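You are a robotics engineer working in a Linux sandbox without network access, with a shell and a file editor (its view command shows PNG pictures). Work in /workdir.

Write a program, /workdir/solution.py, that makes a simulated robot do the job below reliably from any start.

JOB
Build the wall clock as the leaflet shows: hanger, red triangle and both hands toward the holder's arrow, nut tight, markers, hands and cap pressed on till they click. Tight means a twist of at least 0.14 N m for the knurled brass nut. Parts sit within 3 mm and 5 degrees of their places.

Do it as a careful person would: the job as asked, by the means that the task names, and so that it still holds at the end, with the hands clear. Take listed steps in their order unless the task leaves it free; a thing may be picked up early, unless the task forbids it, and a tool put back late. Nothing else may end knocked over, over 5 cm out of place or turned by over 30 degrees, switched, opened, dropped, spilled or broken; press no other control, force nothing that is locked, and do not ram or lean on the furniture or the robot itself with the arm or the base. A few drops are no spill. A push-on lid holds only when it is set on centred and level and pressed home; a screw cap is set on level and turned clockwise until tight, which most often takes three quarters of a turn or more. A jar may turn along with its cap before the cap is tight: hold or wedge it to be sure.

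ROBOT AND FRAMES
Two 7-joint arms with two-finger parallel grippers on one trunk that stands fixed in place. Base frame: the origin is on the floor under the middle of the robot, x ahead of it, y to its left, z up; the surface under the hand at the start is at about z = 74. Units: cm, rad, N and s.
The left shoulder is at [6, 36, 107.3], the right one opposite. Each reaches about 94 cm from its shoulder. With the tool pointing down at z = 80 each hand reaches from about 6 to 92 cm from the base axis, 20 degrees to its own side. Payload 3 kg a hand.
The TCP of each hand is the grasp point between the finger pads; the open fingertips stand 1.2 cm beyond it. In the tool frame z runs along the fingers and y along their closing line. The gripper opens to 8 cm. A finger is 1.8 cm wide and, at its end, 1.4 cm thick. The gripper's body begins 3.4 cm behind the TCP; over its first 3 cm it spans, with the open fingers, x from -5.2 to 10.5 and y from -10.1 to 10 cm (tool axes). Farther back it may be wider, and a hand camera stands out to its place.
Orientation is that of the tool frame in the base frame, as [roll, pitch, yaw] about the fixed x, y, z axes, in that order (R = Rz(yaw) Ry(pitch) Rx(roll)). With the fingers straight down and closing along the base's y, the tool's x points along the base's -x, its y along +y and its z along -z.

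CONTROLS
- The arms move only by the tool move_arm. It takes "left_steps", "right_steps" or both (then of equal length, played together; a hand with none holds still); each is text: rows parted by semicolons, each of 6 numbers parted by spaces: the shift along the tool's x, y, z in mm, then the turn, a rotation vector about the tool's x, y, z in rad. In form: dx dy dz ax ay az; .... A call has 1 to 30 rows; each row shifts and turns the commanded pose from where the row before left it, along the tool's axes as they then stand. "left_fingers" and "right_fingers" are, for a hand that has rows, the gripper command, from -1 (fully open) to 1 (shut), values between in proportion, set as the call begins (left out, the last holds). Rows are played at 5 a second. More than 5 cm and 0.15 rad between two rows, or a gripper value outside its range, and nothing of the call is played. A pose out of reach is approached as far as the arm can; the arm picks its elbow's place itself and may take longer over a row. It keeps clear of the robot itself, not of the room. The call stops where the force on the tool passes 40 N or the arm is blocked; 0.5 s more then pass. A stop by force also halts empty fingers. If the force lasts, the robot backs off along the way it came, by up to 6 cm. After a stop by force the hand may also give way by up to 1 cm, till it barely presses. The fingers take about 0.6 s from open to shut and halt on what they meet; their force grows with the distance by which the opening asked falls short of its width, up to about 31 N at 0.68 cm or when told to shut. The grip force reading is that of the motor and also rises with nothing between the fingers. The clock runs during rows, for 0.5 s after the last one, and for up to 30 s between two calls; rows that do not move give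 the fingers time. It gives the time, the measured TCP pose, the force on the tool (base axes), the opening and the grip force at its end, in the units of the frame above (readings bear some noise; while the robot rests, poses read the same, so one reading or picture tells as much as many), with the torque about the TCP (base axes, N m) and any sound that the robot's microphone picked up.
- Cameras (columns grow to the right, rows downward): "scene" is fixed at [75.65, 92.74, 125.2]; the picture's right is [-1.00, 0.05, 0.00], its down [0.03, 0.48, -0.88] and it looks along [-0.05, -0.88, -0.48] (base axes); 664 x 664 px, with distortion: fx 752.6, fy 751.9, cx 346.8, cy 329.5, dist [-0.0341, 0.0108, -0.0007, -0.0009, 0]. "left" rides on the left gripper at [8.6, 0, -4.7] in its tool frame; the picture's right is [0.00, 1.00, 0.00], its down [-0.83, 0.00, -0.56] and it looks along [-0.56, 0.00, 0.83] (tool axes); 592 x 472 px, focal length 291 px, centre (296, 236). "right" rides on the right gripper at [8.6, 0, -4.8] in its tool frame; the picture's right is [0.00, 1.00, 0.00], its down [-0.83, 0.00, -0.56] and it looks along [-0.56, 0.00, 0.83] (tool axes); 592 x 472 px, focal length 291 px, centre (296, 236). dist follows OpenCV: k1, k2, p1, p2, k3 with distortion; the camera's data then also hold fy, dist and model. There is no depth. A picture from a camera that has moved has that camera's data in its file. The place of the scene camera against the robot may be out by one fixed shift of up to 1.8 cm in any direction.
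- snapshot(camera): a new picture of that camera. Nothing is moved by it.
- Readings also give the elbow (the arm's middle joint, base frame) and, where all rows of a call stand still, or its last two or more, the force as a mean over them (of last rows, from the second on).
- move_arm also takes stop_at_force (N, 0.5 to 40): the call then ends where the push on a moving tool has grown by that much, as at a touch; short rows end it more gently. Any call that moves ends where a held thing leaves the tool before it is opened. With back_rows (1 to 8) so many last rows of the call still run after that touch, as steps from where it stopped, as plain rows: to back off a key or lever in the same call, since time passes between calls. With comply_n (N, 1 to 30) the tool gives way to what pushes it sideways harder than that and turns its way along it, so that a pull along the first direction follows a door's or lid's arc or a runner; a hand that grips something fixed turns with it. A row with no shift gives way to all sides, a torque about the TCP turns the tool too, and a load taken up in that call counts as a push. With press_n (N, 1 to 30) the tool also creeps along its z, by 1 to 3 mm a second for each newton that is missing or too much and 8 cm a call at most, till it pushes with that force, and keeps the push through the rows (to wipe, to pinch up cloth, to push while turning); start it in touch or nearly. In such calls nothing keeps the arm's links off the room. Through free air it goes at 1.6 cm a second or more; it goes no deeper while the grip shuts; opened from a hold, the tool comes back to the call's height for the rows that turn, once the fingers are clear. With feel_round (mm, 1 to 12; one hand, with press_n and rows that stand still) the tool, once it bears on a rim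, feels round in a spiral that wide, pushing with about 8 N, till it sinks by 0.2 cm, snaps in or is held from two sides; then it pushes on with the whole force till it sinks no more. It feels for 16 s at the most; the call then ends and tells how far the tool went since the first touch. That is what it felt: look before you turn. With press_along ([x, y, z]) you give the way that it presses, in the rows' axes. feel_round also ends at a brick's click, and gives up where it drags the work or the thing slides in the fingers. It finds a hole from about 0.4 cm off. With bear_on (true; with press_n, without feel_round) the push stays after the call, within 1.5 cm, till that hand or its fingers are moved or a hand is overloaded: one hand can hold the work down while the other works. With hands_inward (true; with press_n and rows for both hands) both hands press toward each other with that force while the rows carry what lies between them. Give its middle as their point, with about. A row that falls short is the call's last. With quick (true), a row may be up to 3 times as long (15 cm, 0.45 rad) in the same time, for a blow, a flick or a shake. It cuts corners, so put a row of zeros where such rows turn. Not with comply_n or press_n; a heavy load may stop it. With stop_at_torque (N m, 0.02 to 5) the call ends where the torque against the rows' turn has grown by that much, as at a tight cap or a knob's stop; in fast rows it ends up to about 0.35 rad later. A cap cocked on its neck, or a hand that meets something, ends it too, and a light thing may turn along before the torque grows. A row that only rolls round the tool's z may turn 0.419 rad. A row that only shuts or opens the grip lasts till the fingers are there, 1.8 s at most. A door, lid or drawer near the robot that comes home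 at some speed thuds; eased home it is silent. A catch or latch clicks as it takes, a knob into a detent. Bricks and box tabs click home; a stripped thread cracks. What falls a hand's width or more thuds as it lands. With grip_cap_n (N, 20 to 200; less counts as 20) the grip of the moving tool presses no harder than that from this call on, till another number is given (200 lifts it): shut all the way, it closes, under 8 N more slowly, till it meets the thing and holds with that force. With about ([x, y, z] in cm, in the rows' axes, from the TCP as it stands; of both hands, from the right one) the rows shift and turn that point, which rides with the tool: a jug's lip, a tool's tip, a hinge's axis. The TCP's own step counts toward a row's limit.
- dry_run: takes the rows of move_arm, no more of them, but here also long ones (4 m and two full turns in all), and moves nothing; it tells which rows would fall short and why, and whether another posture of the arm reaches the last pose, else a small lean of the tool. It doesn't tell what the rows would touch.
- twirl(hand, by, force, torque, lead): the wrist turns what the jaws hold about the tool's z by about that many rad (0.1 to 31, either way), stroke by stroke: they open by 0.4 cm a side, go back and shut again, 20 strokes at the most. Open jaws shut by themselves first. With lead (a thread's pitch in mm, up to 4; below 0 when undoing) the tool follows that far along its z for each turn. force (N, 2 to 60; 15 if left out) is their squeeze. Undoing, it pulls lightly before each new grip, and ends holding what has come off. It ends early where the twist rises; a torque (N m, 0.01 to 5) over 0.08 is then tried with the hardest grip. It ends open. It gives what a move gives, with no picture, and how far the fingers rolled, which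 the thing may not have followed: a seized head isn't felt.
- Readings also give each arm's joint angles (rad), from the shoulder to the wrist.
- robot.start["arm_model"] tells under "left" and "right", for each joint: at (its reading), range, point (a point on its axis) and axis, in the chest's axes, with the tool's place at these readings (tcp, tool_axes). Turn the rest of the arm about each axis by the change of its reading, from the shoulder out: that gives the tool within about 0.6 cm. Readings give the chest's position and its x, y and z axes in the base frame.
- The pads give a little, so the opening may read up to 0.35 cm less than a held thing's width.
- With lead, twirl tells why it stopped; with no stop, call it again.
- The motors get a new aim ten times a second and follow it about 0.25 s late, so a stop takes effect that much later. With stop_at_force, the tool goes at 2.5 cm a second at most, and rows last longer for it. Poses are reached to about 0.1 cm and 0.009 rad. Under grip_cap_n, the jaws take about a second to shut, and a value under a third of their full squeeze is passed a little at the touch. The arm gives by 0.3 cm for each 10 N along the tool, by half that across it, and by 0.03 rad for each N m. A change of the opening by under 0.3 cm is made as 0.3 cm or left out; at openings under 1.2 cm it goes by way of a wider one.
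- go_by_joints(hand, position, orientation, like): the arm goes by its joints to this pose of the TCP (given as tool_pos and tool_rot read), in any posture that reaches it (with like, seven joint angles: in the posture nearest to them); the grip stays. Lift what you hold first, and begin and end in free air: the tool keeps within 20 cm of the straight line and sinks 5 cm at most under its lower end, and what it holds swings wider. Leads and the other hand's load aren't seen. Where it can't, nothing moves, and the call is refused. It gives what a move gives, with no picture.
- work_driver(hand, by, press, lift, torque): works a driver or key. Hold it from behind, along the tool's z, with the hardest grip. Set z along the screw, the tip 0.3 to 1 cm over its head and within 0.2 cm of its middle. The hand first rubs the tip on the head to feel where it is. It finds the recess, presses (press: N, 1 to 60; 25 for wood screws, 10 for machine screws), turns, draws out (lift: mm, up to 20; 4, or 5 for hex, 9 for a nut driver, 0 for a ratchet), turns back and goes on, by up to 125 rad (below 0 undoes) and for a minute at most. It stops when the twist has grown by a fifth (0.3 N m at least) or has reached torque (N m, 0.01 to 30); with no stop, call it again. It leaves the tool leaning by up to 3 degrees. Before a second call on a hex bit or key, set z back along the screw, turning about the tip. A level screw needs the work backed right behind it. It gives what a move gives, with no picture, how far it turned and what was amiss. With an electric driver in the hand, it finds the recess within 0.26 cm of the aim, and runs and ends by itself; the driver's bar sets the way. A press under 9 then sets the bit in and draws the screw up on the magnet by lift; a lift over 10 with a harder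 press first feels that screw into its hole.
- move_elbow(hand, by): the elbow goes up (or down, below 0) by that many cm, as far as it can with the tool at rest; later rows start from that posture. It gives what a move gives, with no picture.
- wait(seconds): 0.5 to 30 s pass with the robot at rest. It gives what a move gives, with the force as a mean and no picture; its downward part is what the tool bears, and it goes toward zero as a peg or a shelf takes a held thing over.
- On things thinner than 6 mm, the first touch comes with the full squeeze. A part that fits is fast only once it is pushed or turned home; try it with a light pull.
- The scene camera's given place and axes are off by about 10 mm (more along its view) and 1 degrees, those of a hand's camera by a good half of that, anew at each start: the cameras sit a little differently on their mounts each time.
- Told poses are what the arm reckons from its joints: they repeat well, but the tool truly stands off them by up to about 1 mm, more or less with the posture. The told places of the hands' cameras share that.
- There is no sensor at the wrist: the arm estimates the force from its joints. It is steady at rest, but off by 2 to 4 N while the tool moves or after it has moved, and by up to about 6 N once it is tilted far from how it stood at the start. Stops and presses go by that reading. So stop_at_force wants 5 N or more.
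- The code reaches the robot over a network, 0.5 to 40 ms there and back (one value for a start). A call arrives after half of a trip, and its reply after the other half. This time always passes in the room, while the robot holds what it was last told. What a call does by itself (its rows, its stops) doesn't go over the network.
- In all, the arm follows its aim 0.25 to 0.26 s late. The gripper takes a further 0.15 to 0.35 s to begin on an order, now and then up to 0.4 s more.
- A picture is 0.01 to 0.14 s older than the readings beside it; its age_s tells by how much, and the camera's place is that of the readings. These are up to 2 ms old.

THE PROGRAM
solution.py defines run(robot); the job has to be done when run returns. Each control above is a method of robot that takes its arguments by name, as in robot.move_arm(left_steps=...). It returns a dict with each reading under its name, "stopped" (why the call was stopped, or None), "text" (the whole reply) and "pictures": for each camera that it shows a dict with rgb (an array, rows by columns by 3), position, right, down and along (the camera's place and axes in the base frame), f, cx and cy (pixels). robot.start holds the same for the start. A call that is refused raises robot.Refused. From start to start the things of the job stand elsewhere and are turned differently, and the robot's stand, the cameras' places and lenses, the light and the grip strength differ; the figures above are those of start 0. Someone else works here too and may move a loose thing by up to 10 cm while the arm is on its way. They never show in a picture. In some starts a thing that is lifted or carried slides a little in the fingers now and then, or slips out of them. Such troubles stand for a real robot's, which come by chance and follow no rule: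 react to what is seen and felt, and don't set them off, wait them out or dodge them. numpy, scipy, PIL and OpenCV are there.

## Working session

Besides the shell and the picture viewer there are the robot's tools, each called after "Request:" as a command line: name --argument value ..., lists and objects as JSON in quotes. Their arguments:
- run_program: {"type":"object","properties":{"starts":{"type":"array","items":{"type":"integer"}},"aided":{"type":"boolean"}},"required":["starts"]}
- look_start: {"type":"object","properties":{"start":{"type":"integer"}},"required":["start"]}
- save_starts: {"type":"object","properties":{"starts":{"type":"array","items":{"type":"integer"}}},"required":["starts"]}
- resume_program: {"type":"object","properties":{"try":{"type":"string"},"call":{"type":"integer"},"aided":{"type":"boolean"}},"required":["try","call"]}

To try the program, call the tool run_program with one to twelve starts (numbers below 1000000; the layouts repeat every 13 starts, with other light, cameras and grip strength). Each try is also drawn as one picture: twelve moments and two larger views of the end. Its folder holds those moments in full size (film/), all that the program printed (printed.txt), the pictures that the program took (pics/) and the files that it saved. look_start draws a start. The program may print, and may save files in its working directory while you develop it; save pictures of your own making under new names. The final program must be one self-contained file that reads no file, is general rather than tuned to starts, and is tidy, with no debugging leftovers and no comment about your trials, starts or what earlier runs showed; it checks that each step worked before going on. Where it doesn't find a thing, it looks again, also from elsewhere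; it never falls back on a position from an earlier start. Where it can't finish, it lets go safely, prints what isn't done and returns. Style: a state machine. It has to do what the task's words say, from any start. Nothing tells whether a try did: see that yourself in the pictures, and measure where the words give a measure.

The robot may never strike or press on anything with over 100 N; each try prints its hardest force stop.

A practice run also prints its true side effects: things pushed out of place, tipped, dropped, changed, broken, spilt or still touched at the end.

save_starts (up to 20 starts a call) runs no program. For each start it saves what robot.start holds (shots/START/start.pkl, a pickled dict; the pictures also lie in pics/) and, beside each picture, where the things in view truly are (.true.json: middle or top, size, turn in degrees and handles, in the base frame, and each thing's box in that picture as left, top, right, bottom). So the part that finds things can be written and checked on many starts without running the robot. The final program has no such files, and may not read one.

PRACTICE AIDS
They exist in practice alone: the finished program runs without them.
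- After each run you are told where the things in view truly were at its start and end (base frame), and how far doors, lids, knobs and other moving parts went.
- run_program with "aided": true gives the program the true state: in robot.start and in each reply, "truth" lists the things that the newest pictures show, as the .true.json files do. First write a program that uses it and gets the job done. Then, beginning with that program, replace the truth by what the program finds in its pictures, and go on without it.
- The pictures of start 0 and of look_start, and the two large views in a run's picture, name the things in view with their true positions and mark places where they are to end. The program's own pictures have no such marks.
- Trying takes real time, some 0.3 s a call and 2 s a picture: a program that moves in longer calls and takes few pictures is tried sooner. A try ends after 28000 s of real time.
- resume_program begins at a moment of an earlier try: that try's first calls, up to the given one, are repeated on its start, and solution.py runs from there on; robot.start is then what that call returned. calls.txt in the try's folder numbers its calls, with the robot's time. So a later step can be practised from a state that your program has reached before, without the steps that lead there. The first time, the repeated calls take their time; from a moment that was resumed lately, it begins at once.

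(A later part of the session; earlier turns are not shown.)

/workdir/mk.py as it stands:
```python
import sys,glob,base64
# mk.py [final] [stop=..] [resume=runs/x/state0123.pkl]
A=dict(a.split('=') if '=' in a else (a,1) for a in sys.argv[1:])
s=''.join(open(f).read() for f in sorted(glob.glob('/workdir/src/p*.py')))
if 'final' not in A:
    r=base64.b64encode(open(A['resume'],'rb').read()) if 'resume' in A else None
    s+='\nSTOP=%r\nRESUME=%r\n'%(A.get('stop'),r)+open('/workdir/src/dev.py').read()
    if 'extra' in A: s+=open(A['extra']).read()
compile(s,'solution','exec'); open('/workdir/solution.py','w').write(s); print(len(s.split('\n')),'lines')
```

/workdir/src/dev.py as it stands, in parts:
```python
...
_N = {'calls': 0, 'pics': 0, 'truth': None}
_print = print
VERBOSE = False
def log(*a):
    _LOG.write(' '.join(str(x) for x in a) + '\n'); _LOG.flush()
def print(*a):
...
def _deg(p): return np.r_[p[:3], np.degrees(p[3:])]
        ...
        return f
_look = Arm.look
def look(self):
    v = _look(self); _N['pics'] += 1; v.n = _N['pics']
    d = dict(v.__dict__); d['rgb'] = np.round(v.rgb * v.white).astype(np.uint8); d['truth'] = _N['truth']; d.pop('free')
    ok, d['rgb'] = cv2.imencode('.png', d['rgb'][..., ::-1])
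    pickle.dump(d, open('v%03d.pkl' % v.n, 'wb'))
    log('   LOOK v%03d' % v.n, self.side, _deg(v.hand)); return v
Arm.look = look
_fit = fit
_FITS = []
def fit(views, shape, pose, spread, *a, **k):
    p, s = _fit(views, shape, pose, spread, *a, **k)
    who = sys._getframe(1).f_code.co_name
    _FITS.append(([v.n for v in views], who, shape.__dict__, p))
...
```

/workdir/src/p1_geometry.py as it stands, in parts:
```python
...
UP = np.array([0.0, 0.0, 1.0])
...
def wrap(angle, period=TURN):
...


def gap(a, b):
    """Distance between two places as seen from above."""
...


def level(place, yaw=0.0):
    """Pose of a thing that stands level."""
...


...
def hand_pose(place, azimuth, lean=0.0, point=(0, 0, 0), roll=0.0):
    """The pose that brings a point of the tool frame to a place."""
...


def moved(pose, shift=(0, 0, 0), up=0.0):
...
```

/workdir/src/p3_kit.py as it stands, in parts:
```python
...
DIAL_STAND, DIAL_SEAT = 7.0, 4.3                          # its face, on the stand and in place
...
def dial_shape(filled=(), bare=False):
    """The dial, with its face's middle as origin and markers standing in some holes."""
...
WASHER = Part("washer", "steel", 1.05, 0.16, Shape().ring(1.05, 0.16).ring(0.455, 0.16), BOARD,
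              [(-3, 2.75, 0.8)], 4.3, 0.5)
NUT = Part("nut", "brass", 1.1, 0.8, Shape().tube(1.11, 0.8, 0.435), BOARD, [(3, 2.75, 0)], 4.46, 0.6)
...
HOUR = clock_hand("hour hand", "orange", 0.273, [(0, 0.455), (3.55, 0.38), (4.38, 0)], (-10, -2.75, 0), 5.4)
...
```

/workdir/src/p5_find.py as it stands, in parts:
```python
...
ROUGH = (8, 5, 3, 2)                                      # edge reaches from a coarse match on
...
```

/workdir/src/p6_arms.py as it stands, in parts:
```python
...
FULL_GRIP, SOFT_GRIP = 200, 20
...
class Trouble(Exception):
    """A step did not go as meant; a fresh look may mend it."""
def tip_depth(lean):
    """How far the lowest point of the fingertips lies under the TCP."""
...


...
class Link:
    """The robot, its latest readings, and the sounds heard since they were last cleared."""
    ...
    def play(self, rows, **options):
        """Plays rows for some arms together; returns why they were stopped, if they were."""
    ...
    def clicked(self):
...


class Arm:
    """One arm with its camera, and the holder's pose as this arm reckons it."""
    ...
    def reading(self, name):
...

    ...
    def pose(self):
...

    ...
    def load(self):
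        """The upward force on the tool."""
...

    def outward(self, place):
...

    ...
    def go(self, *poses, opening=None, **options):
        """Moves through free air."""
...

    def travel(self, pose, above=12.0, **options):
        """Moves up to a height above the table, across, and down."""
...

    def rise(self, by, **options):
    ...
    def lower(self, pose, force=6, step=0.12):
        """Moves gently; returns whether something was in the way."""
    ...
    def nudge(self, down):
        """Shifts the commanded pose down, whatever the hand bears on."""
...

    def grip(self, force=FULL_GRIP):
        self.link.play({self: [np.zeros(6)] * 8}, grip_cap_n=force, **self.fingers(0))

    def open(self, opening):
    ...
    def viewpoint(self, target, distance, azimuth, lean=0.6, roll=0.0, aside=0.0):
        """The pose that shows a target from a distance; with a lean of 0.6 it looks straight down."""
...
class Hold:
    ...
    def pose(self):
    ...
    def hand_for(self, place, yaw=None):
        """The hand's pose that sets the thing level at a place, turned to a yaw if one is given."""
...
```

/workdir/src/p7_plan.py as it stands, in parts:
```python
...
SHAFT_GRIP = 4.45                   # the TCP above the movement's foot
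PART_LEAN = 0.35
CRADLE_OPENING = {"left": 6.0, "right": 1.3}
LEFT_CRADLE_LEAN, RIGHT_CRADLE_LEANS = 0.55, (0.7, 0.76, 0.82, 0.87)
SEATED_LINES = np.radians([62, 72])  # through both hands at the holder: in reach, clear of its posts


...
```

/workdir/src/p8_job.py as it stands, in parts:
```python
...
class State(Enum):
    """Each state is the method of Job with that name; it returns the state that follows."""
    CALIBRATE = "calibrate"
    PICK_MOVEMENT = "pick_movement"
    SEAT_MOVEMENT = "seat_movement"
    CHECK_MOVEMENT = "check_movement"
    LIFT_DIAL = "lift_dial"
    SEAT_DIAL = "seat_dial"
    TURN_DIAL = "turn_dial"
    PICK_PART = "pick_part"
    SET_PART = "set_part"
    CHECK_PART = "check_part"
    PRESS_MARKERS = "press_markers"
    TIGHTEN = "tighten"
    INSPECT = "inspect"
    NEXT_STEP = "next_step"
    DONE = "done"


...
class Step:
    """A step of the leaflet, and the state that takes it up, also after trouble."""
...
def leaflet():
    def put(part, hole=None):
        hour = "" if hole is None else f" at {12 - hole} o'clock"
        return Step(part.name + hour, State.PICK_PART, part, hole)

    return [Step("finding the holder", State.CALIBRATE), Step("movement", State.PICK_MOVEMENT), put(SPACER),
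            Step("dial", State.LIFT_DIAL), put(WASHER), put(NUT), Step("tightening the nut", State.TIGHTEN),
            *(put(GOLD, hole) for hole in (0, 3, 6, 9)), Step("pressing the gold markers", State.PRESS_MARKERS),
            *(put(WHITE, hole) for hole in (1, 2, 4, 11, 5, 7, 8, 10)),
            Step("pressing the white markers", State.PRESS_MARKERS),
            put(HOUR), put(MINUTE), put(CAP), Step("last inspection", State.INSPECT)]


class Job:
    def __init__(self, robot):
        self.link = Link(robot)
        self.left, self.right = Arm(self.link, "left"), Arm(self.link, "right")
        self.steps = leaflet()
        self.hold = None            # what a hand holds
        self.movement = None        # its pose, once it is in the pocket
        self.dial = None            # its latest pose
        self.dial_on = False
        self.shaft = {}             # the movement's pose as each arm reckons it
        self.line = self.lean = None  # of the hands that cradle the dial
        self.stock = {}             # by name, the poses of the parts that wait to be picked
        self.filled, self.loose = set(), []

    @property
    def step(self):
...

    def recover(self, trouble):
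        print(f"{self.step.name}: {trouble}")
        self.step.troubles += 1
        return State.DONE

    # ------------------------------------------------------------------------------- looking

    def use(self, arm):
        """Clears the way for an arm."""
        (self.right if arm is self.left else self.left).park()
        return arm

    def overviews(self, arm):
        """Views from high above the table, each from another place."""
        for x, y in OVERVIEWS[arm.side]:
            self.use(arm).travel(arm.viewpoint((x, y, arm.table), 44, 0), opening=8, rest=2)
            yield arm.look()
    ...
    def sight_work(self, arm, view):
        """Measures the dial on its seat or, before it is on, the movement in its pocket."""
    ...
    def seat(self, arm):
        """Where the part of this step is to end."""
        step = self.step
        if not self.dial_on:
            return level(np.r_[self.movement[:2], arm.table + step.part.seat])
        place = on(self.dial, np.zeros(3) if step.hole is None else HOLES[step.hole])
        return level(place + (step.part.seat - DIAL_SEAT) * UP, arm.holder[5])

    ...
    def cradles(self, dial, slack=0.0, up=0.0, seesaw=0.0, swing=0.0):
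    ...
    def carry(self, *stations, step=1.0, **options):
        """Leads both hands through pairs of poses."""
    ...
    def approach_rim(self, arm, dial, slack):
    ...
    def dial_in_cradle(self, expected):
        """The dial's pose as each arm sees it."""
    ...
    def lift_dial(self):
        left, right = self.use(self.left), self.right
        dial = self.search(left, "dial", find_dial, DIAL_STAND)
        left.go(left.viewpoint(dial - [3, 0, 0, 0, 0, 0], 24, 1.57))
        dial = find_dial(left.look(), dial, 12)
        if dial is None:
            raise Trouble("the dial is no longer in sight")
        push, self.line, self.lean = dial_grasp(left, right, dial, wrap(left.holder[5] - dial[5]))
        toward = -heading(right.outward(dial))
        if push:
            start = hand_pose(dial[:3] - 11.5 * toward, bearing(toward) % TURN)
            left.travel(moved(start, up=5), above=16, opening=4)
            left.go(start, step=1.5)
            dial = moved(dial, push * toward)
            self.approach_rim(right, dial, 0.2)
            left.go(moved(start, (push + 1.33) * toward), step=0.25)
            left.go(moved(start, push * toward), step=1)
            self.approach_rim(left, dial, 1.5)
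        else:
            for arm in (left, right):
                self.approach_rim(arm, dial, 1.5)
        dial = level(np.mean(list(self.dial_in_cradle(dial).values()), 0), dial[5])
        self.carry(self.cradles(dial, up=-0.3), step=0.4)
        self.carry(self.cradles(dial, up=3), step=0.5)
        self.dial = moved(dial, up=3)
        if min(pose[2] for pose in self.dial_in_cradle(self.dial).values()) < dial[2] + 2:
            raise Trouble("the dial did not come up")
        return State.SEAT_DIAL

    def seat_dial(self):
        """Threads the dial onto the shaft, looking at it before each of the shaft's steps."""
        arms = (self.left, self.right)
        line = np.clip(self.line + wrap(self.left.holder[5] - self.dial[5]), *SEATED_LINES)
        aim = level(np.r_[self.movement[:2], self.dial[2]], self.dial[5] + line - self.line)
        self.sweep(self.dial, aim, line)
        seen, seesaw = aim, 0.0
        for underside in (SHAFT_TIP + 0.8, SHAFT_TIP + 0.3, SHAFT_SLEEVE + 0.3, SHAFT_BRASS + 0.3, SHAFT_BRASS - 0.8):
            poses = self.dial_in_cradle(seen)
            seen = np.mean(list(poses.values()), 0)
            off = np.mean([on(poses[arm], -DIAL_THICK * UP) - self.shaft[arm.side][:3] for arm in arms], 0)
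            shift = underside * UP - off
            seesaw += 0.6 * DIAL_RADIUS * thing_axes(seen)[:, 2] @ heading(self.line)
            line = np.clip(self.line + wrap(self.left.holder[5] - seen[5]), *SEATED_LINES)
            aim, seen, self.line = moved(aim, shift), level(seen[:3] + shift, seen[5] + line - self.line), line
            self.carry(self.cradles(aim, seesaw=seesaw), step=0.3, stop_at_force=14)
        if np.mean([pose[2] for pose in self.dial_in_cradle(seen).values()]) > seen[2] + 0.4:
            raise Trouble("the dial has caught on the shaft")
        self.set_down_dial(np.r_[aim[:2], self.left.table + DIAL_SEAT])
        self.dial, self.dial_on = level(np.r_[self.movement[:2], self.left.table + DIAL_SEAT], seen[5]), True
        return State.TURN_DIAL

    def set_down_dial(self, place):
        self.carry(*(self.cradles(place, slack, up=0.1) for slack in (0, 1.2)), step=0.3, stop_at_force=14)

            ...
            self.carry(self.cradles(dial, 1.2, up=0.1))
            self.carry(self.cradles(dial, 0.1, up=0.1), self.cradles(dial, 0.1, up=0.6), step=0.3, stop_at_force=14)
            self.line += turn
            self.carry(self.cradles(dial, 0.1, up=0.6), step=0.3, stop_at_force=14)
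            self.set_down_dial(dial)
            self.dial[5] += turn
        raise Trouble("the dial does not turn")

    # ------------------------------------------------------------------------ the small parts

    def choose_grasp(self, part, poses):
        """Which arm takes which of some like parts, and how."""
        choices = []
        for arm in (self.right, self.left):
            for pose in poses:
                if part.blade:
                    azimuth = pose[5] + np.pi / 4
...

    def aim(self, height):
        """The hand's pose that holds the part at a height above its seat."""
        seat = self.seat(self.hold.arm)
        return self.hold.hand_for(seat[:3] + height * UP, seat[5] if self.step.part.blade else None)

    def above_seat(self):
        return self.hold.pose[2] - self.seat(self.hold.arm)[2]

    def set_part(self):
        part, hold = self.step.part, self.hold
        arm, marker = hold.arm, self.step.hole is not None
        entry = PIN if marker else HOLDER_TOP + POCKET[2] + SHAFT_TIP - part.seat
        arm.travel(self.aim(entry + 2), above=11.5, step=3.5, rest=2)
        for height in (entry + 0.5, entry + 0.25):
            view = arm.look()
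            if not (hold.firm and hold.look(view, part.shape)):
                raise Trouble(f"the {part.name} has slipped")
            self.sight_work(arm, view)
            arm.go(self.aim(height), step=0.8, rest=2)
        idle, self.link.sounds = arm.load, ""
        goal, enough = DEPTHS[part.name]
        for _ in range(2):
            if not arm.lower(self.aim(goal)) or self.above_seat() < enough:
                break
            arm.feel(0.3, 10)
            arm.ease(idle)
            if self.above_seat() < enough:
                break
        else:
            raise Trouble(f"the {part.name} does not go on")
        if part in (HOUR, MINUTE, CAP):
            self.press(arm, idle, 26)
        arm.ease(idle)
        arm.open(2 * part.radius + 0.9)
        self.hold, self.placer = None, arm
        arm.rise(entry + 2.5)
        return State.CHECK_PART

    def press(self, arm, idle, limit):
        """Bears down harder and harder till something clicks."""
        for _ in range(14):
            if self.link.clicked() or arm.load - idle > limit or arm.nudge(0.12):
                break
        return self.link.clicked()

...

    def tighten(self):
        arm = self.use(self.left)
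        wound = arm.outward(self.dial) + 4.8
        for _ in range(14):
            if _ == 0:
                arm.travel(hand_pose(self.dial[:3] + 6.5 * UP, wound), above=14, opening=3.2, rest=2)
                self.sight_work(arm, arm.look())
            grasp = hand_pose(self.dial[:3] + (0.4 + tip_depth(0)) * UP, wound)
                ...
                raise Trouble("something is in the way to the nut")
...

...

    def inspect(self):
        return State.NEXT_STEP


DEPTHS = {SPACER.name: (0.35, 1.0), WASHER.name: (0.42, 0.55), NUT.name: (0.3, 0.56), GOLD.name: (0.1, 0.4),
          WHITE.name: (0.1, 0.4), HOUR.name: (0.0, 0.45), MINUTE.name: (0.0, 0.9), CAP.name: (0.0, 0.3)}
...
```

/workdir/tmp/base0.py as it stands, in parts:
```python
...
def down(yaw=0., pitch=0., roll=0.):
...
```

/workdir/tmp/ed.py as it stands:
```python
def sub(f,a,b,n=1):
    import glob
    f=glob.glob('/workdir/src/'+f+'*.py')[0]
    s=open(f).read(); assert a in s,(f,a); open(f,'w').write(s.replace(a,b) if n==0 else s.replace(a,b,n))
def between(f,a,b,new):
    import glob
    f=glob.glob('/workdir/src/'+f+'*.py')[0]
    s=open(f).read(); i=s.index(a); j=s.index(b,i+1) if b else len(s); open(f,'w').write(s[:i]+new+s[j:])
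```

View /workdir/runs/026_start0/film.png

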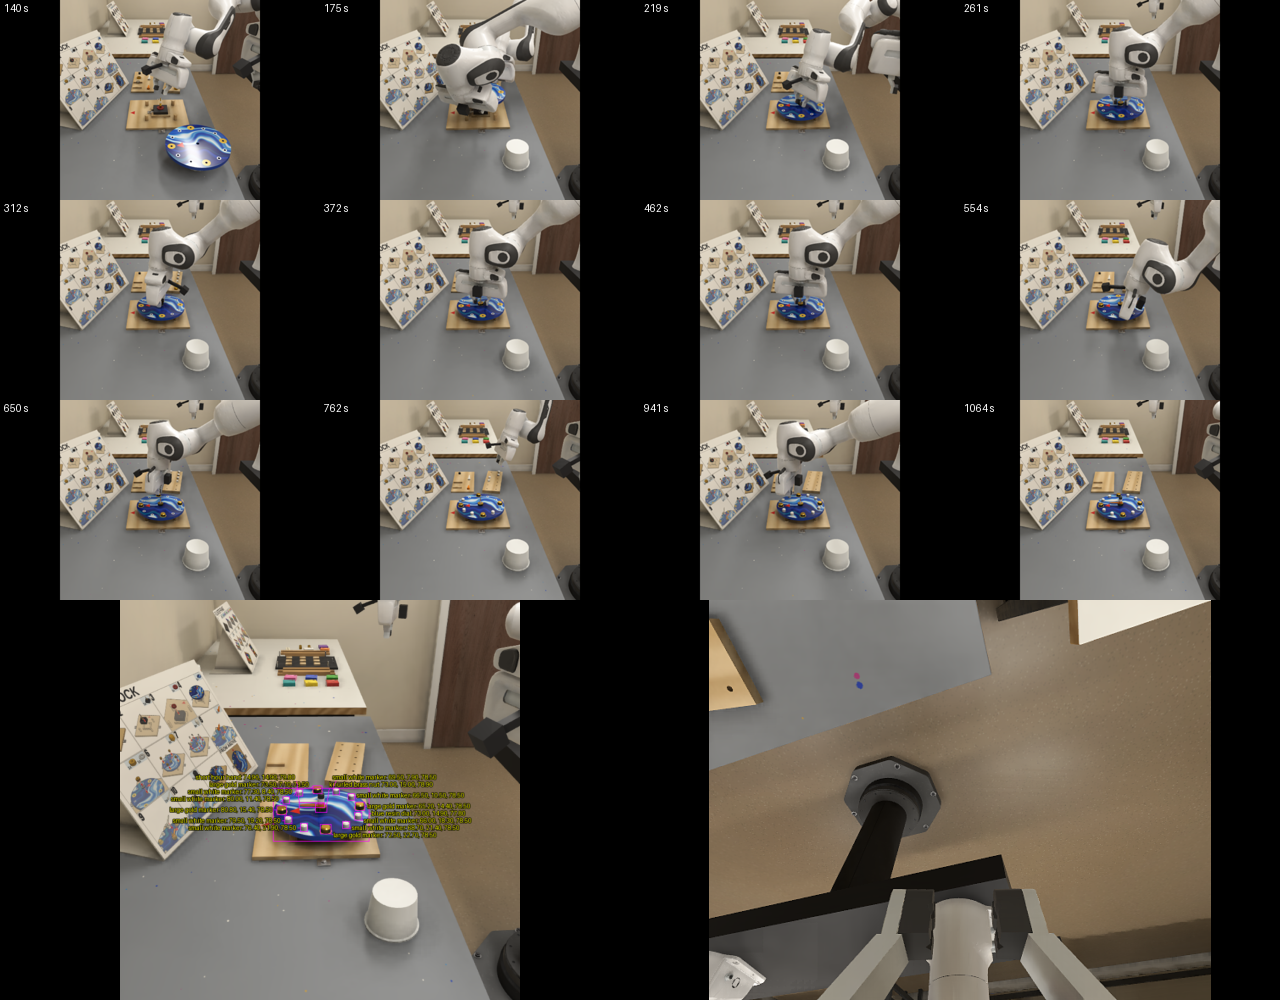

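```bash
cd /workdir && awk '/STATE set_part gold marker at 12/,/STATE pick_part gold marker at 6/' runs/026_start0/log.txt | cut -c1-165 | grep -v "FIT find\|FIT pick"; awk '/STATE set_part hour/,0' runs/026_start0/log.txt | cut -c1-150 | grep -v "FIT find\|FIT pick\|LOOK\|sight_work"
```

```text
STATE set_part gold marker at 12 o'clock call 273 t 498.8
   #274 l 13 [80.89 14.9  82.85] F [0.7 1.4 0.7] tz 0.03 op 1.77 30.5
   LOOK v072 left [ 80.89  14.9   82.85 -15.58  20.4   -0.21]
   FIT look [72] [80.88 14.94 81.1  -0.35 -0.2  19.21] d [ 0.01  0.04  0.    0.    0.   -0.  ] 0.81 T marker [80.9, 14.9, 81.2] -81.0 0
   FIT sight_work [72] [73.   14.95 78.39  0.04 -0.03  1.66] d [-0.01 -0.03  0.07  0.04 -0.03  1.94] 0.87 T spacer [73.0, 15.0, 77.1] -58.0 0
   #276 l 4 [80.76 15.15 81.53] F [ 1.4 -0.5  0.5] tz 0.19 op 1.77 31.2
   LOOK v073 left [ 80.76  15.15  81.53 -15.58  19.94  -0.32]
   FIT look [73] [80.75 15.18 79.78 -0.33  0.27 19.17] d [ 0.02 -0.01  0.    0.    0.   -0.  ] 0.84 T marker [80.8, 15.1, 79.9] -81.0 0
   FIT sight_work [73] [73.01 14.95 78.37  0.03 -0.04  1.63] d [ 0.01 -0.01  0.05  0.03 -0.04 -0.03] 0.89 T dial [73.0, 14.9, 77.8] -88.0 0
   #278 l 3 [80.87 15.16 81.14] F [ 0.9 -0.2  0.9] tz 0.11 op 1.77 31.1
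   #279 l 9 [80.83 15.09 80.69] F [ 1.  -0.2  1.6] tz 0.13 op 1.77 31.1 stop_at_force=6 STOP stopped in row 6 (left hand): the force on the tool changed by as much a
   #280 l 3 [81.04 15.09 80.  ] F [1.1 2.5 8.8] tz 0.08 op 1.77 31.1 press_n=10 feel_round=3.0 [0.24, 0.02, -0.65]
   #281 l 3 [80.99 15.12 80.1 ] F [-2.3  4.2  6.1] tz 0.07 op 1.77 31.0
   #282 l 3 [80.98 15.11 80.11] F [-1.9  4.1  4.9] tz 0.06 op 1.77 31.0
   #283 l 4 [81.   15.15 80.09] F [0.6 1.8 1.6] tz 0.06 op 2.76 0.2 left=0.3
   #284 l 4 [80.96 15.1  83.17] F [1.9 0.4 1. ] tz 0.02 op 2.76 0.0
STATE check_part gold marker at 12 o'clock call 284 t 529.0
   LOOK v074 left [ 80.96  15.1   83.17 -15.7   20.     0.21]
   FIT sight_work [74] [73.03 14.91 78.37  0.01 -0.02  2.37] d [ 0.02 -0.04  0.06  0.01 -0.02  0.74] 0.89 T dial [73.0, 14.9, 77.8] -88.0 0
   FIT check_part [74] [80.83 15.24 78.61 -1.08 -0.53  0.18] d [ 0.    0.01  0.17 -1.08 -0.53  0.01] 0.76 T marker [80.8, 15.2, 78.6] -80.0 0
STATE pick_part gold marker at 9 o'clock call 285 t 529.0
   #286 l 11 [64.04 -9.16 82.09] F [ 2.   0.8 -0.1] tz 0.02 op 3.15 0.1 left=0.2
   LOOK v075 left [ 64.04  -9.16  82.09 -37.47  20.11  -0.09]
   #288 l 5 [63.91 -8.87 78.91] F [1.3 0.2 1.2] tz 0.16 op 3.15 0.1
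   LOOK v076 left [ 63.91  -8.87  78.91 -38.04  20.    -0.09]
   #290 l 6 [63.95 -8.9  77.1 ] F [0.6 1.5 1.8] tz 0.08 op 3.15 0.0 stop_at_force=10
   #291 l 8 [63.95 -8.9  77.09] F [0.8 1.3 2. ] tz 0.13 op 1.77 31.2 grip_cap_n=200 left=1.0
   #292 l 3 [63.88 -8.92 79.66] F [ 2.3 -0.6  0.7] tz 0.07 op 1.77 30.7
STATE set_part gold marker at 9 o'clock call 292 t 538.8
   #293 l 15 [72.92 22.65 82.76] F [1.7 1.5 0.5] tz 0.03 op 1.77 31.2
   LOOK v077 left [ 72.92  22.65  82.76 -11.57  20.    -0.02]
   FIT look [77] [72.95 22.68 81.15  0.06 -0.01 25.98] d [ 0.05  0.03  0.    0.    0.   -0.  ] 0.83 T marker [72.9, 22.6, 81.3] -74.0 0
   FIT sight_work [77] [73.07 14.92 78.38 -0.03 -0.14  2.43] d [ 0.04  0.01  0.07 -0.03 -0.14  0.06] 0.93 T dial [73.0, 14.9, 77.8] -88.0 0
   #295 l 4 [72.69 22.67 81.38] F [0.6 0.7 2. ] tz 0.1 op 1.77 31.3
   LOOK v078 left [ 72.69  22.67  81.38 -11.12  20.     0.03]
   FIT look [78] [72.73 22.72 79.77  0.12 -0.02 26.45] d [ 0.01  0.01  0.    0.    0.   -0.  ] 0.79 T marker [72.7, 22.6, 79.9] -74.0 0
   FIT sight_work [78] [73.09 14.94 78.41 -0.05 -0.17  2.41] d [ 0.01  0.02  0.09 -0.05 -0.17 -0.02] 0.89 T spacer [73.1, 15.0, 77.1] -57.0 0
   #297 l 3 [72.68 22.68 81.03] F [0.  0.1 2.5] tz 0.16 op 1.77 31.4
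   #298 l 9 [72.77 22.68 80.56] F [0.  0.5 1.8] tz 0.17 op 1.77 30.9 stop_at_force=6 STOP stopped in row 7 (left hand): the force on the tool changed by as much as w
   #299 l 3 [72.23 22.74 80.09] F [ 1.4 -0.3  1.7] tz 0.02 op 1.77 31.1 press_n=10 feel_round=3.0 STOP stopped in row 3 (left hand): it sank and bears again, or is h
   #300 l 4 [72.22 22.74 80.07] F [-0.5  0.3  1.2] tz 0.06 op 2.76 0.1 left=0.3
   #301 l 4 [72.16 22.77 83.36] F [1.3 0.8 1.8] tz 0.0 op 2.76 0.1
STATE check_part gold marker at 9 o'clock call 301 t 556.9
   LOOK v079 left [ 72.16  22.77  83.36 -11.63  20.86  -0.21]
   FIT sight_work [79] [73.05 14.92 78.4  -0.05 -0.13  4.91] d [-0.04 -0.02  0.09 -0.05 -0.13  2.5 ] 0.90 T dial [73.0, 14.9, 77.8] -85.0 0
   FIT check_part [79] [72.38 22.7  78.63 -0.37 -0.19 -0.24] d [ 0.    0.01  0.17 -0.37 -0.19 -0.41] 0.75 T marker [72.3, 22.7, 78.6] -75.0 0
STATE pick_part gold marker at 6 o'clock call 302 t 556.9
STATE set_part hour hand call 592 t 963.0
   #593 r 17 [73.07 15.   85.29] F [ 1.3 -1.4  0.2] tz -0.11 op 1.29 30.9
   FIT look [136] [73.05 14.93 83.76  0.16 -0.17  0.05] d [ 0.   -0.05  0.    0.    0.   -0.02] 0.95 T dial [73.0, 14.9, 77.8] -86.0 0
   #595 r 5 [73.02 14.91 83.6 ] F [ 1.  -0.1  0. ] tz 0.01 op 1.29 31.0
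   FIT look [137] [72.95 14.81 82.07 -0.32 -0.07 -0.07] d [-0.05 -0.02  0.    0.    0.   -0.13] 0.93 T dial [73.0, 14.9, 77.8] -86.0 0
   #597 r 3 [73.02 14.88 83.37] F [1.5 0.1 0.7] tz 0.04 op 1.29 30.8
   #598 r 22 [73.07 14.96 80.99] F [0.7 0.5 3.8] tz -0.19 op 1.29 31.0 stop_at_force=6
   #599 r 3 [73.07 14.97 80.99] F [0.3 0.3 5.2] tz -0.19 op 1.29 30.6
   #600 r 3 [73.09 14.98 80.99] F [0.1 0.1 6.6] tz -0.18 op 1.29 31.1
   #601 r 3 [73.11 14.99 80.98] F [-2.2 -1.4 10. ] tz -0.2 op 1.29 31.1
   #602 r 3 [73.11 15.   80.98] F [-2.9 -2.  11.4] tz -0.19 op 1.29 30.8
   #603 r 3 [73.11 15.   80.98] F [-3.6 -2.5 12.9] tz -0.19 op 1.29 30.9
   #604 r 3 [73.11 14.99 80.97] F [-2.7 -0.4 14. ] tz -0.19 op 1.29 31.3
   #605 r 3 [73.11 15.01 80.97] F [-4.7 -3.4 15.7] tz -0.19 op 1.29 30.8
   #606 r 3 [73.11 15.01 80.96] F [-4.3 -1.6 17. ] tz -0.2 op 1.29 30.4
   #607 r 3 [73.11 15.01 80.88] F [-6.  -5.6 19.5] tz -0.12 op 1.29 31.0 HEARD snap
   #608 r 3 [73.11 15.01 80.88] F [-1.2 -2.2  8.7] tz -0.12 op 1.29 30.7
   #609 r 3 [73.09 14.99 80.88] F [ 0.6 -0.6  4.7] tz -0.12 op 1.29 31.2
   #610 r 4 [73.07 14.98 80.77] F [ 0.4 -1.   0.9] tz -0.04 op 2.28 0.0 right=0.43
   #611 r 5 [73.1  14.94 85.43] F [ 1.7  0.3 -1.6] tz -0.06 op 2.28 0.0
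STATE check_part hour hand call 611 t 990.0
   FIT check_part [138] [72.97 14.88 79.35 -2.6   2.25 -0.17] d [-0.    0.03  0.01 -2.6   2.25 -0.13] 0.72 T dial [73.0, 14.9, 77.8] -86.0 0
STATE pick_part minute hand call 612 t 990.0
   #613 r 12 [ 61.39  -9.92 109.21] F [ 1.2 -0.4 -1.4] tz -0.18 op 8.01 0.2 right=-1.0
   #615 r 11 [ 77.66 -17.55  81.27] F [-0.2  0.6 -0.8] tz 0.17 op 2.7 0.1 right=0.32
   #617 r 5 [ 77.67 -17.58  78.1 ] F [-1.  -0.5 -0.5] tz 0.15 op 2.7 0.1
   #619 r 6 [ 77.47 -17.59  76.31] F [ 0.3 -0.5  0.1] tz 0.14 op 2.7 0.1 stop_at_force=10
   #620 r 8 [ 77.58 -17.59  76.32] F [ 0.3 -0.4 -0.9] tz 0.12 op 1.29 30.5 grip_cap_n=200 right=1.0
   #621 r 3 [ 77.57 -17.55  78.84] F [-0.1  0.5 -2. ] tz 0.11 op 1.29 31.1
STATE set_part minute hand call 621 t 1002.9
   #622 r 18 [72.79 14.9  84.94] F [ 1.5  0.4 -1.1] tz -0.02 op 1.29 30.8
   FIT look [142] [72.73 14.8  83.4  -0.18 -0.35  0.69] d [-0.07 -0.09  0.    0.    0.    0.65] 0.91 T dial [73.0, 14.9, 77.8] -86.0 0
   #624 r 4 [73.04 14.87 83.55] F [0.4 0.2 1.1] tz -0.13 op 1.29 31.7
   FIT look [143] [72.97 14.82 82.01 -0.12  0.12  0.03] d [ 0.    0.05  0.    0.    0.   -0.23] 0.93 T dial [73.0, 14.9, 77.8] -86.0 0
   #626 r 3 [73.07 14.88 83.34] F [0.7 0.6 1.7] tz -0.01 op 1.29 30.8
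   #627 r 15 [73.1  14.91 81.85] F [1.6 0.  2.6] tz -0.09 op 1.29 30.8 stop_at_force=6
   #628 r 3 [73.1  14.92 81.85] F [ 1.  -0.5  4.3] tz -0.08 op 1.29 30.9
   #629 r 3 [73.11 14.93 81.84] F [ 0.4 -0.8  5.8] tz -0.08 op 1.29 31.0
   #630 r 3 [73.11 14.93 81.84] F [0.3 0.5 8.5] tz -0.08 op 1.29 30.4
   #631 r 3 [73.11 14.93 81.84] F [-0.4  0.1 10. ] tz -0.1 op 1.29 30.8
   #632 r 3 [73.11 14.93 81.83] F [-1.  -0.3 11.7] tz -0.08 op 1.29 30.9
   #633 r 3 [73.11 14.93 81.83] F [-1.7 -0.9 13.2] tz -0.09 op 1.29 31.3
   #634 r 3 [73.11 14.93 81.83] F [-2.5 -1.4 14.7] tz -0.09 op 1.29 31.6
   #635 r 3 [73.11 14.94 81.82] F [-3.  -1.9 16.2] tz -0.07 op 1.29 31.1
   #636 r 3 [73.07 14.94 81.72] F [-3.6 -2.5 17.2] tz -0.11 op 1.29 30.8 HEARD snap
   #637 r 3 [73.07 14.95 81.72] F [0.5 0.1 9.1] tz -0.1 op 1.29 30.6
   #638 r 3 [73.07 14.95 81.72] F [1.8 1.  6.1] tz -0.1 op 1.29 30.7
   #639 r 3 [73.08 14.95 81.72] F [ 1.5 -0.5  3.5] tz -0.1 op 1.29 30.9
   #640 r 4 [73.06 14.88 81.58] F [ 1.4 -0.2  0. ] tz -0.1 op 2.28 0.0 right=0.43
   #641 r 4 [73.04 14.91 85.52] F [ 1.   0.3 -1.1] tz 0.01 op 2.28 0.2
STATE check_part minute hand call 641 t 1029.5
   FIT check_part [144] [72.97 14.85 80.19 -2.26  0.11  0.25] d [ 0.    0.03 -0.03 -2.26  0.11  0.29] 0.83 T dial [73.0, 14.9, 77.8] -86.0 0
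STATE pick_part cap call 642 t 1029.5
   #643 r 11 [ 61.33 -10.03 109.08] F [ 0.6 -0.4 -0.5] tz -0.06 op 8.01 0.1 right=-1.0
   #645 r 12 [ 82.92 -25.6   81.35] F [ 0.4 -0.4  0.4] tz -0.04 op 2.61 0.0 right=0.35
   #647 r 5 [ 82.91 -25.72  78.08] F [ 1.  -0.4  0.7] tz 0.03 op 2.61 0.0
   #649 r 6 [ 82.85 -25.79  76.36] F [ 1.4 -0.4  0.8] tz 0.14 op 2.61 0.0 stop_at_force=10
   #650 r 8 [ 82.84 -25.79  76.36] F [ 1.3 -0.4  0.8] tz 0.15 op 1.2 30.8 grip_cap_n=200 right=1.0
   #651 r 3 [ 82.82 -25.78  78.86] F [ 1.2  0.  -1.1] tz -0.04 op 1.2 30.9
STATE set_part cap call 651 t 1042.6
   #652 r 17 [73.13 14.87 85.01] F [ 1.4 -0.9  0. ] tz -0.07 op 1.2 31.5
   FIT look [148] [73.14 14.85 83.41 -0.47  0.07 29.27] d [ 0.01 -0.01  0.    0.    0.   -0.  ] 0.85 T dial [73.0, 14.9, 77.8] -86.0 0
   #654 r 4 [72.99 14.84 83.54] F [ 2.5 -0.2  1.2] tz 0.05 op 1.2 30.7
   FIT look [149] [73.01 14.81 81.94  0.02 -0.2  29.64] d [ 0.01 -0.02  0.    0.    0.   -0.  ] 1.00 T dial [73.0, 14.9, 77.8] -86.0 0
   #656 r 3 [72.97 14.74 83.51] F [1.5 0.3 1.3] tz -0.01 op 1.2 30.9
   #657 r 9 [72.95 14.86 82.78] F [2.8 0.8 3.4] tz 0.07 op 1.2 31.0 stop_at_force=6
   #658 r 3 [72.98 14.88 82.77] F [2.2 0.2 5.8] tz 0.05 op 1.2 30.6
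   #659 r 3 [73.01 14.88 82.75] F [ 2.  -0.3  7.3] tz 0.07 op 1.2 30.6
   #660 r 3 [73.   14.89 82.75] F [ 2.9 -0.3  8.7] tz 0.06 op 1.2 30.4
   #661 r 3 [72.98 14.88 82.67] F [ 2.2 -0.5  9.7] tz 0.06 op 1.2 31.0 HEARD snap
   #662 r 3 [72.99 14.88 82.67] F [2.2 0.7 5.2] tz 0.06 op 1.2 31.3
   #663 r 4 [72.99 14.86 82.47] F [1.1 0.6 0.8] tz -0.09 op 2.19 0.1 right=0.45
   #664 r 4 [72.99 14.85 85.45] F [ 0.8  0.3 -2.2] tz 0.04 op 2.19 0.1
STATE check_part cap call 664 t 1059.9
   FIT check_part [150] [72.97 14.82 81.01 -0.92 -1.05 -0.01] d [-0.01  0.02 -0.02 -0.92 -1.05  0.03] 0.81 T dial [73.0, 14.9, 77.8] -86.0 0
STATE inspect last inspection call 665 t 1059.9
   #666 r 19 [ 50.09 -49.99 102.1 ] F [-1.   1.1 -0.3] tz 0.03 op 2.19 0.0
PRINT the clock is built
```

```bash
cd /workdir && cat > tmp/tr.py <<'EOF'
# tr.py run names views
import pickle,glob,sys
run=int(sys.argv[1]); names=sys.argv[2].split(',')
for n in sys.argv[3:]:
    d=pickle.load(open(glob.glob('/workdir/runs/%03d_*/v%03d.pkl'%(run,int(n)))[0],'rb'))
    print(n,' | '.join('%s %s %s %s'%(t['name'].split()[-1],t['centre'],t['yaw'],t['tilt']) for t in d['truth'] if any(x in t['name'] for x in names)))
EOF
python tmp/tr.py 26 nut,dial,movement,washer,spacer 67 68 72 74 77 79 82 90 100 130 | cut -c1-250; grep -n "STOP" runs/026_start0/log.txt | cut -c1-100 | sed -n '5,30p'; cat runs/026_start0/printed.txt | tail -5
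```

```text
67 movement [74.2, 15.0, 78.3] -91.0 0 | spacer [73.0, 15.1, 77.1] -55.0 0 | dial [73.0, 15.0, 77.8] -90.0 0 | washer [73.0, 15.0, 78.4] -52.0 0 | nut [73.0, 15.0, 79.3] -72.0 0 | hand [77.6, -20.3, 75.2] 178.0 0 | stand [63.3, 42.1, 77.0] -74.0 0
68 movement [74.2, 15.0, 78.3] -91.0 0 | spacer [73.0, 15.1, 77.1] -55.0 0 | dial [73.0, 15.0, 77.8] -90.0 0 | washer [73.0, 15.0, 78.4] -52.0 0 | nut [73.0, 15.0, 79.3] -72.0 0 | hand [77.6, -20.3, 75.2] 178.0 0 | stand [63.3, 42.1, 77.0] -74.0 0
72 movement [74.2, 15.0, 78.3] -92.0 0 | spacer [73.0, 15.0, 77.1] -58.0 0 | dial [73.0, 14.9, 77.8] -88.0 0 | washer [72.9, 14.9, 78.4] -50.0 0 | nut [73.0, 15.0, 78.9] -105.0 0
74 movement [74.2, 14.9, 78.3] -91.0 0 | spacer [73.1, 15.0, 77.1] -57.0 0 | dial [73.0, 14.9, 77.8] -88.0 0 | washer [73.0, 14.9, 78.4] -50.0 0 | nut [73.0, 15.0, 78.9] -104.0 0
77 movement [74.2, 14.9, 78.3] -91.0 0 | spacer [73.1, 15.0, 77.1] -57.0 0 | dial [73.0, 14.9, 77.8] -88.0 0 | washer [73.0, 14.9, 78.4] -50.0 0 | nut [73.0, 15.0, 78.9] -104.0 0
79 movement [74.2, 15.0, 78.3] -88.0 0 | spacer [73.0, 15.0, 77.1] -55.0 0 | dial [73.0, 14.9, 77.8] -85.0 0 | washer [73.0, 14.9, 78.4] -47.0 0 | nut [73.0, 15.0, 78.9] -102.0 0
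82 movement [74.2, 15.0, 78.3] -88.0 0 | spacer [73.0, 15.0, 77.1] -55.0 0 | dial [73.0, 14.9, 77.8] -85.0 0 | washer [73.0, 14.9, 78.4] -47.0 0 | nut [73.0, 15.0, 78.9] -102.0 0 | hand [77.6, -20.3, 75.2] 178.0 0 | stand [63.3, 42.1, 77.0] -74.0 0
90 movement [74.2, 15.0, 78.3] -88.0 0 | spacer [73.0, 15.0, 77.1] -55.0 0 | dial [73.0, 14.9, 77.8] -85.0 0 | washer [73.0, 14.9, 78.4] -47.0 0 | nut [73.0, 15.0, 78.9] -102.0 0 | hand [77.6, -20.3, 75.2] 178.0 0 | stand [63.3, 42.1, 77.0] -74.0 0
100 movement [74.2, 15.1, 78.3] -89.0 0 | spacer [73.1, 15.1, 77.1] -56.0 0 | dial [73.0, 15.0, 77.8] -86.0 0 | washer [73.0, 15.0, 78.4] -48.0 0 | nut [73.0, 15.0, 78.9] -102.0 0
130 movement [74.2, 15.1, 78.3] -89.0 0 | spacer [73.1, 15.1, 77.1] -56.0 0 | dial [73.0, 15.0, 77.8] -86.0 0 | washer [73.0, 15.0, 78.4] -48.0 0 | nut [73.0, 15.0, 78.9] -102.0 0 | hand [77.6, -20.3, 75.2] 178.0 0
144:   #279 l 9 [80.83 15.09 80.69] F [ 1.  -0.2  1.6] tz 0.13 op 1.77 31.1 stop_at_force=6 STOP sto
174:   #298 l 9 [72.77 22.68 80.56] F [0.  0.5 1.8] tz 0.17 op 1.77 30.9 stop_at_force=6 STOP stoppe
175:   #299 l 3 [72.23 22.74 80.09] F [ 1.4 -0.3  1.7] tz 0.02 op 1.77 31.1 press_n=10 feel_round=3.
the clock is built
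```

```bash
cd /workdir && python - <<'EOF'
exec(open('tmp/ed.py').read())
sub('p8','''    TURN_DIAL = "turn_dial"
''','''    CHECK_DIAL = "check_dial"
    TURN_DIAL = "turn_dial"
''')
sub('p8','''    TIGHTEN = "tighten"
''','''    RUN_DOWN_NUT = "run_down_nut"
    TIGHTEN_NUT = "tighten_nut"
''')
sub('p8','''put(WASHER), put(NUT), Step("tightening the nut", State.TIGHTEN),''','''put(WASHER), put(NUT), Step("running the nut down", State.RUN_DOWN_NUT),
            Step("aligning the dial", State.CHECK_DIAL), Step("tightening the nut", State.TIGHTEN_NUT),''')
sub('p8','''        self.set_down_dial(np.r_[aim[:2], self.left.table + DIAL_SEAT])
        self.dial, self.dial_on = level(np.r_[self.movement[:2], self.left.table + DIAL_SEAT], seen[5]), True
        return State.TURN_DIAL
''','''        self.dial, self.dial_on = level(np.r_[aim[:2], self.left.table + DIAL_SEAT], seen[5]), True
        self.set_down_dial()
        self.carry(self.cradles(self.dial, 1.2, up=9), step=2)
        return State.CHECK_DIAL
''')
sub('p8',"wrap(self.left.holder[5] - self.dial[5])","self.dial_turn(self.dial)")
sub('p8',"wrap(self.left.holder[5] - seen[5])","self.dial_turn(seen)")
sub('p8',"wrap(left.holder[5] - dial[5])","self.dial_turn(dial)")
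between('p8','    def set_down_dial','    # ------------------------------------------------------------------------ the small','''    def set_down_dial(self):
        self.carry(*(self.cradles(self.dial, slack, up=0.1) for slack in (0, 1.2)), step=0.3, stop_at_force=14)

    def dial_turn(self, dial):
        """The turn that the dial still needs.  The nut will take up the pocket's play clockwise."""
        return wrap(self.left.holder[5] - POCKET_PLAY * 0.6 - dial[5])

    def check_dial(self):
        arm = self.use(self.left)
        arm.travel(arm.viewpoint(self.dial, 20, arm.pose[3], 0.2), above=14, rest=2)
        dial, support = fit([arm.look()], dial_shape(), self.dial, (0.5, 0.5, 0.5, 0.05, 0.05, 0.2), (12,) + ROUGH)
        if support < 0.45 or dial[2] > arm.table + DIAL_SEAT + 0.3 or gap(dial, self.movement) > 0.4:
            raise Trouble("the dial is not down on the shaft")
        self.dial = level(np.r_[dial[:2], arm.table + DIAL_SEAT], dial[5])
        return State.NEXT_STEP if abs(self.dial_turn(dial)) < 0.025 else State.TURN_DIAL

    def turn_dial(self):
        """Turns the dial on the shaft, stroke by stroke, till its triangle points at the arrow."""
        self.line, self.lean = SEATED_LINES.mean(), RIGHT_CRADLE_LEANS[0]
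        for arm in (self.left, self.right):
            self.approach_rim(arm, moved(self.dial, up=0.1), 1.2)
        for _ in range(22):
            self.dial = level(self.dial, np.mean([pose[5] for pose in self.dial_in_cradle(self.dial).values()]))
            turn = np.clip(self.dial_turn(self.dial), -np.ptp(SEATED_LINES), np.ptp(SEATED_LINES))
            if abs(turn) < 0.014:
                self.carry(self.cradles(self.dial, 1.2, up=9), step=2)
                return State.CHECK_DIAL
            self.line = SEATED_LINES.mean() - turn / 2
            self.carry(self.cradles(self.dial, 1.2, up=0.1))
            self.carry(*(self.cradles(self.dial, 0.1, up) for up in (0.0, 0.5)), step=0.3, stop_at_force=14)
            self.line += turn
            self.carry(self.cradles(self.dial, 0.1, up=0.5), step=0.3, stop_at_force=14)
            self.set_down_dial()
            self.dial[5] += turn
        raise Trouble("the dial does not turn")

''')
between('p8','        idle, self.link.sounds = arm.load, ""\n        goal','        if part in (HOUR','''        idle, self.link.sounds = arm.load, ""
        goal, enough = DEPTHS[part.name]
        for k, aside in enumerate(PECKS):
            if k:
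                arm.rise(0.4)
                self.take_aim(self.above_seat() - 0.1, aside)
            if not arm.lower(self.aim(goal, aside)) or self.above_seat() < enough:
                break
        else:
            raise Trouble(f"the {part.name} does not go on")
''')
between('p8','        for height in (entry + 0.5, entry + 0.25):','        idle, self.link','''        for height in (entry + 0.5, entry + 0.25):
            self.take_aim(height)
''')
between('p8','    def aim(self, height):','    def above_seat','''    def aim(self, height, aside=(0, 0)):
        """The hand's pose that holds the part at a height above its seat."""
        seat = self.seat(self.hold.arm)
        return self.hold.hand_for(seat[:3] + [*aside, height], seat[5] if self.step.part.blade else None)

    def take_aim(self, height, aside=(0, 0)):
        """Measures the held part and its seat in one picture, and lines them up."""
        part, arm = self.step.part, self.hold.arm
        view = arm.look()
        if not (self.hold.firm and self.hold.look(view, part.shape)):
            raise Trouble(f"the {part.name} has slipped")
        self.sight_work(arm, view)
        arm.go(self.aim(height, aside), step=0.8, rest=2)

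''')
sub('p8','''        return level(place + (step.part.seat - DIAL_SEAT) * UP, arm.holder[5])''','''        return level(place + (step.part.seat - DIAL_SEAT) * UP, arm.holder[5] + wrap(self.dial[5] - arm.holder[5]) / 2)''')
between('p8','        for _ in range(14):\n            if self.link.clicked()','        return self.link.clicked()','''        for down in [0.4] + [0.16] * 10:
            if self.link.clicked() or arm.load - idle > limit or arm.nudge(down):
                break
''')
between('p8','    def tighten(self):','    def inspect','''    def reach_for_nut(self):
        """Brings the left hand over the nut; returns its pose round it, wound fully back."""
        arm = self.use(self.left)
        azimuth = arm.outward(self.dial) + 4.8
        arm.travel(hand_pose(self.dial[:3] + 6.5 * UP, azimuth), above=13, opening=3.2, rest=2)
        self.sight_work(arm, arm.look())
        return hand_pose(self.dial[:3] + (0.4 + tip_depth(0)) * UP, azimuth)

    def take_nut(self, grasp, force):
        arm = self.left
        arm.twist(arm.pose[3] - grasp[3], 0.41)
        if arm.lower(grasp, 12, 0.6):
            raise Trouble("something is in the way to the nut")
        arm.grip(force)
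        if not 1.7 < arm.opening < 2.4:
            raise Trouble("the nut is not between the fingers")

    def run_down_nut(self):
        """Spins the nut down the thread till about a turn is left."""
        arm, grasp = self.left, self.reach_for_nut()
        while self.nut_turned < FREE_THREAD:
            self.take_nut(grasp, SOFT_GRIP)
            arm.twist(NUT_STROKE, 0.3)
            arm.open(3.2)
            self.nut_turned += NUT_STROKE
            self.peek()
        arm.rise(5)
        return State.NEXT_STEP

    def peek(self):
        self.sight_work(self.left, self.left.look())

    def tighten_nut(self):
        arm, grasp = self.left, self.reach_for_nut()
        for _ in range(8):
            self.take_nut(grasp, SOFT_GRIP)
            arm.twist(NUT_STROKE - 0.6, 0.2, stop_at_torque=0.2)
            tight = self.wrench(arm)
            arm.open(3.2)
            self.peek()
            if tight:
                arm.rise(5)
                return State.NEXT_STEP
        raise Trouble("the nut does not come tight")

    def wrench(self, arm):
        """Turns the nut on with the full grip; it is tight once it resists and pries the jaws apart."""
        arm.grip()
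        openings, twists = [arm.opening], []
        for _ in range(9):
            arm.twist(0.12, 0.12)
            openings.append(arm.opening)
            twists.append(arm.reading("wrist_torque")[2])
            if openings[-1] > min(openings) + 0.05 and max(twists) > 0.2:
                return True
        return False

''')
sub('p8','        self.filled, self.loose = set(), []\n','        self.filled, self.loose = set(), []\n        self.nut_turned = 0.0\n')
sub('p6','    def grip(self, force=FULL_GRIP):','''    def twist(self, angle, step, **options):
        """Rolls the hand round its fingers; clockwise from above where they point down."""
        count = int(abs(angle) / step + 0.999)
        if abs(angle) > 0.02:
            self.link.play({self: [np.r_[np.zeros(5), angle / count]] * count + [np.zeros(6)] * 2}, **options)

    def grip(self, force=FULL_GRIP):''')
sub('p7','PART_LEAN = 0.35\n','''PART_LEAN = 0.35
POCKET_PLAY = 0.033                 # how far the movement can turn in its pocket, either way
NUT_STROKE, FREE_THREAD = 4.3, 28.0
PECKS = [(0, 0), (0, 0), (0.06, 0), (-0.03, 0.05), (-0.03, -0.05), (-0.1, 0), (0.05, -0.09), (0.05, 0.09)]
''')
between('p8','    def recover(self, trouble):','    # -----','''    def recover(self, trouble):
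        print(f"{self.step.name}: {trouble}")
        self.step.troubles += 1
        if self.step.troubles > 2 or self.step.name == "dial":
            return State.DONE
        if self.hold is not None and self.hold.firm:
            self.hold.arm.rise(1.5)
            return State.SET_PART if self.step.part else State.SEAT_MOVEMENT
        self.hold = None
        for arm in (self.left, self.right):
            if arm.pose[2] < arm.table + 10:
                arm.open(3.5)
                arm.rise(6)
        return self.step.state

''')
s=open('src/dev.py').read()
s=s.replace("_look = Arm.look\n",'''_follow = Link.follow
def follow(self, paths, *a, **k):
    r = _follow(self, paths, *a, **k)
    if len(paths) == 1 and k.get('step', 9) < 0.9:
        for arm, ps in paths.items(): log('      err', _deg(arm.pose - ps[-1]))
    return r
Link.follow = follow
_look = Arm.look
''')
s=s.replace("    log('   LOOK v%03d' % v.n, self.side, _deg(v.hand)); return v","""    log('   LOOK v%03d' % v.n, self.side, _deg(v.hand))
    for t in _N['truth'] or []:
        L = _SEEN.setdefault(t['name'], [])
        if not any(np.linalg.norm(np.subtract(c, t['centre'])) < 0.6 for c in L):
            if v.n > 23 or L and 'marker' not in t['name']: log('   MOVED', t['name'], t['centre'], t['yaw'], t['tilt'])
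            L.append(t['centre'])
    return v""").replace("_print = print\n","_print = print\n_SEEN = {}\n")
open('src/dev.py','w').write(s)
EOF
python mk.py
```

```text
1566 lines
```

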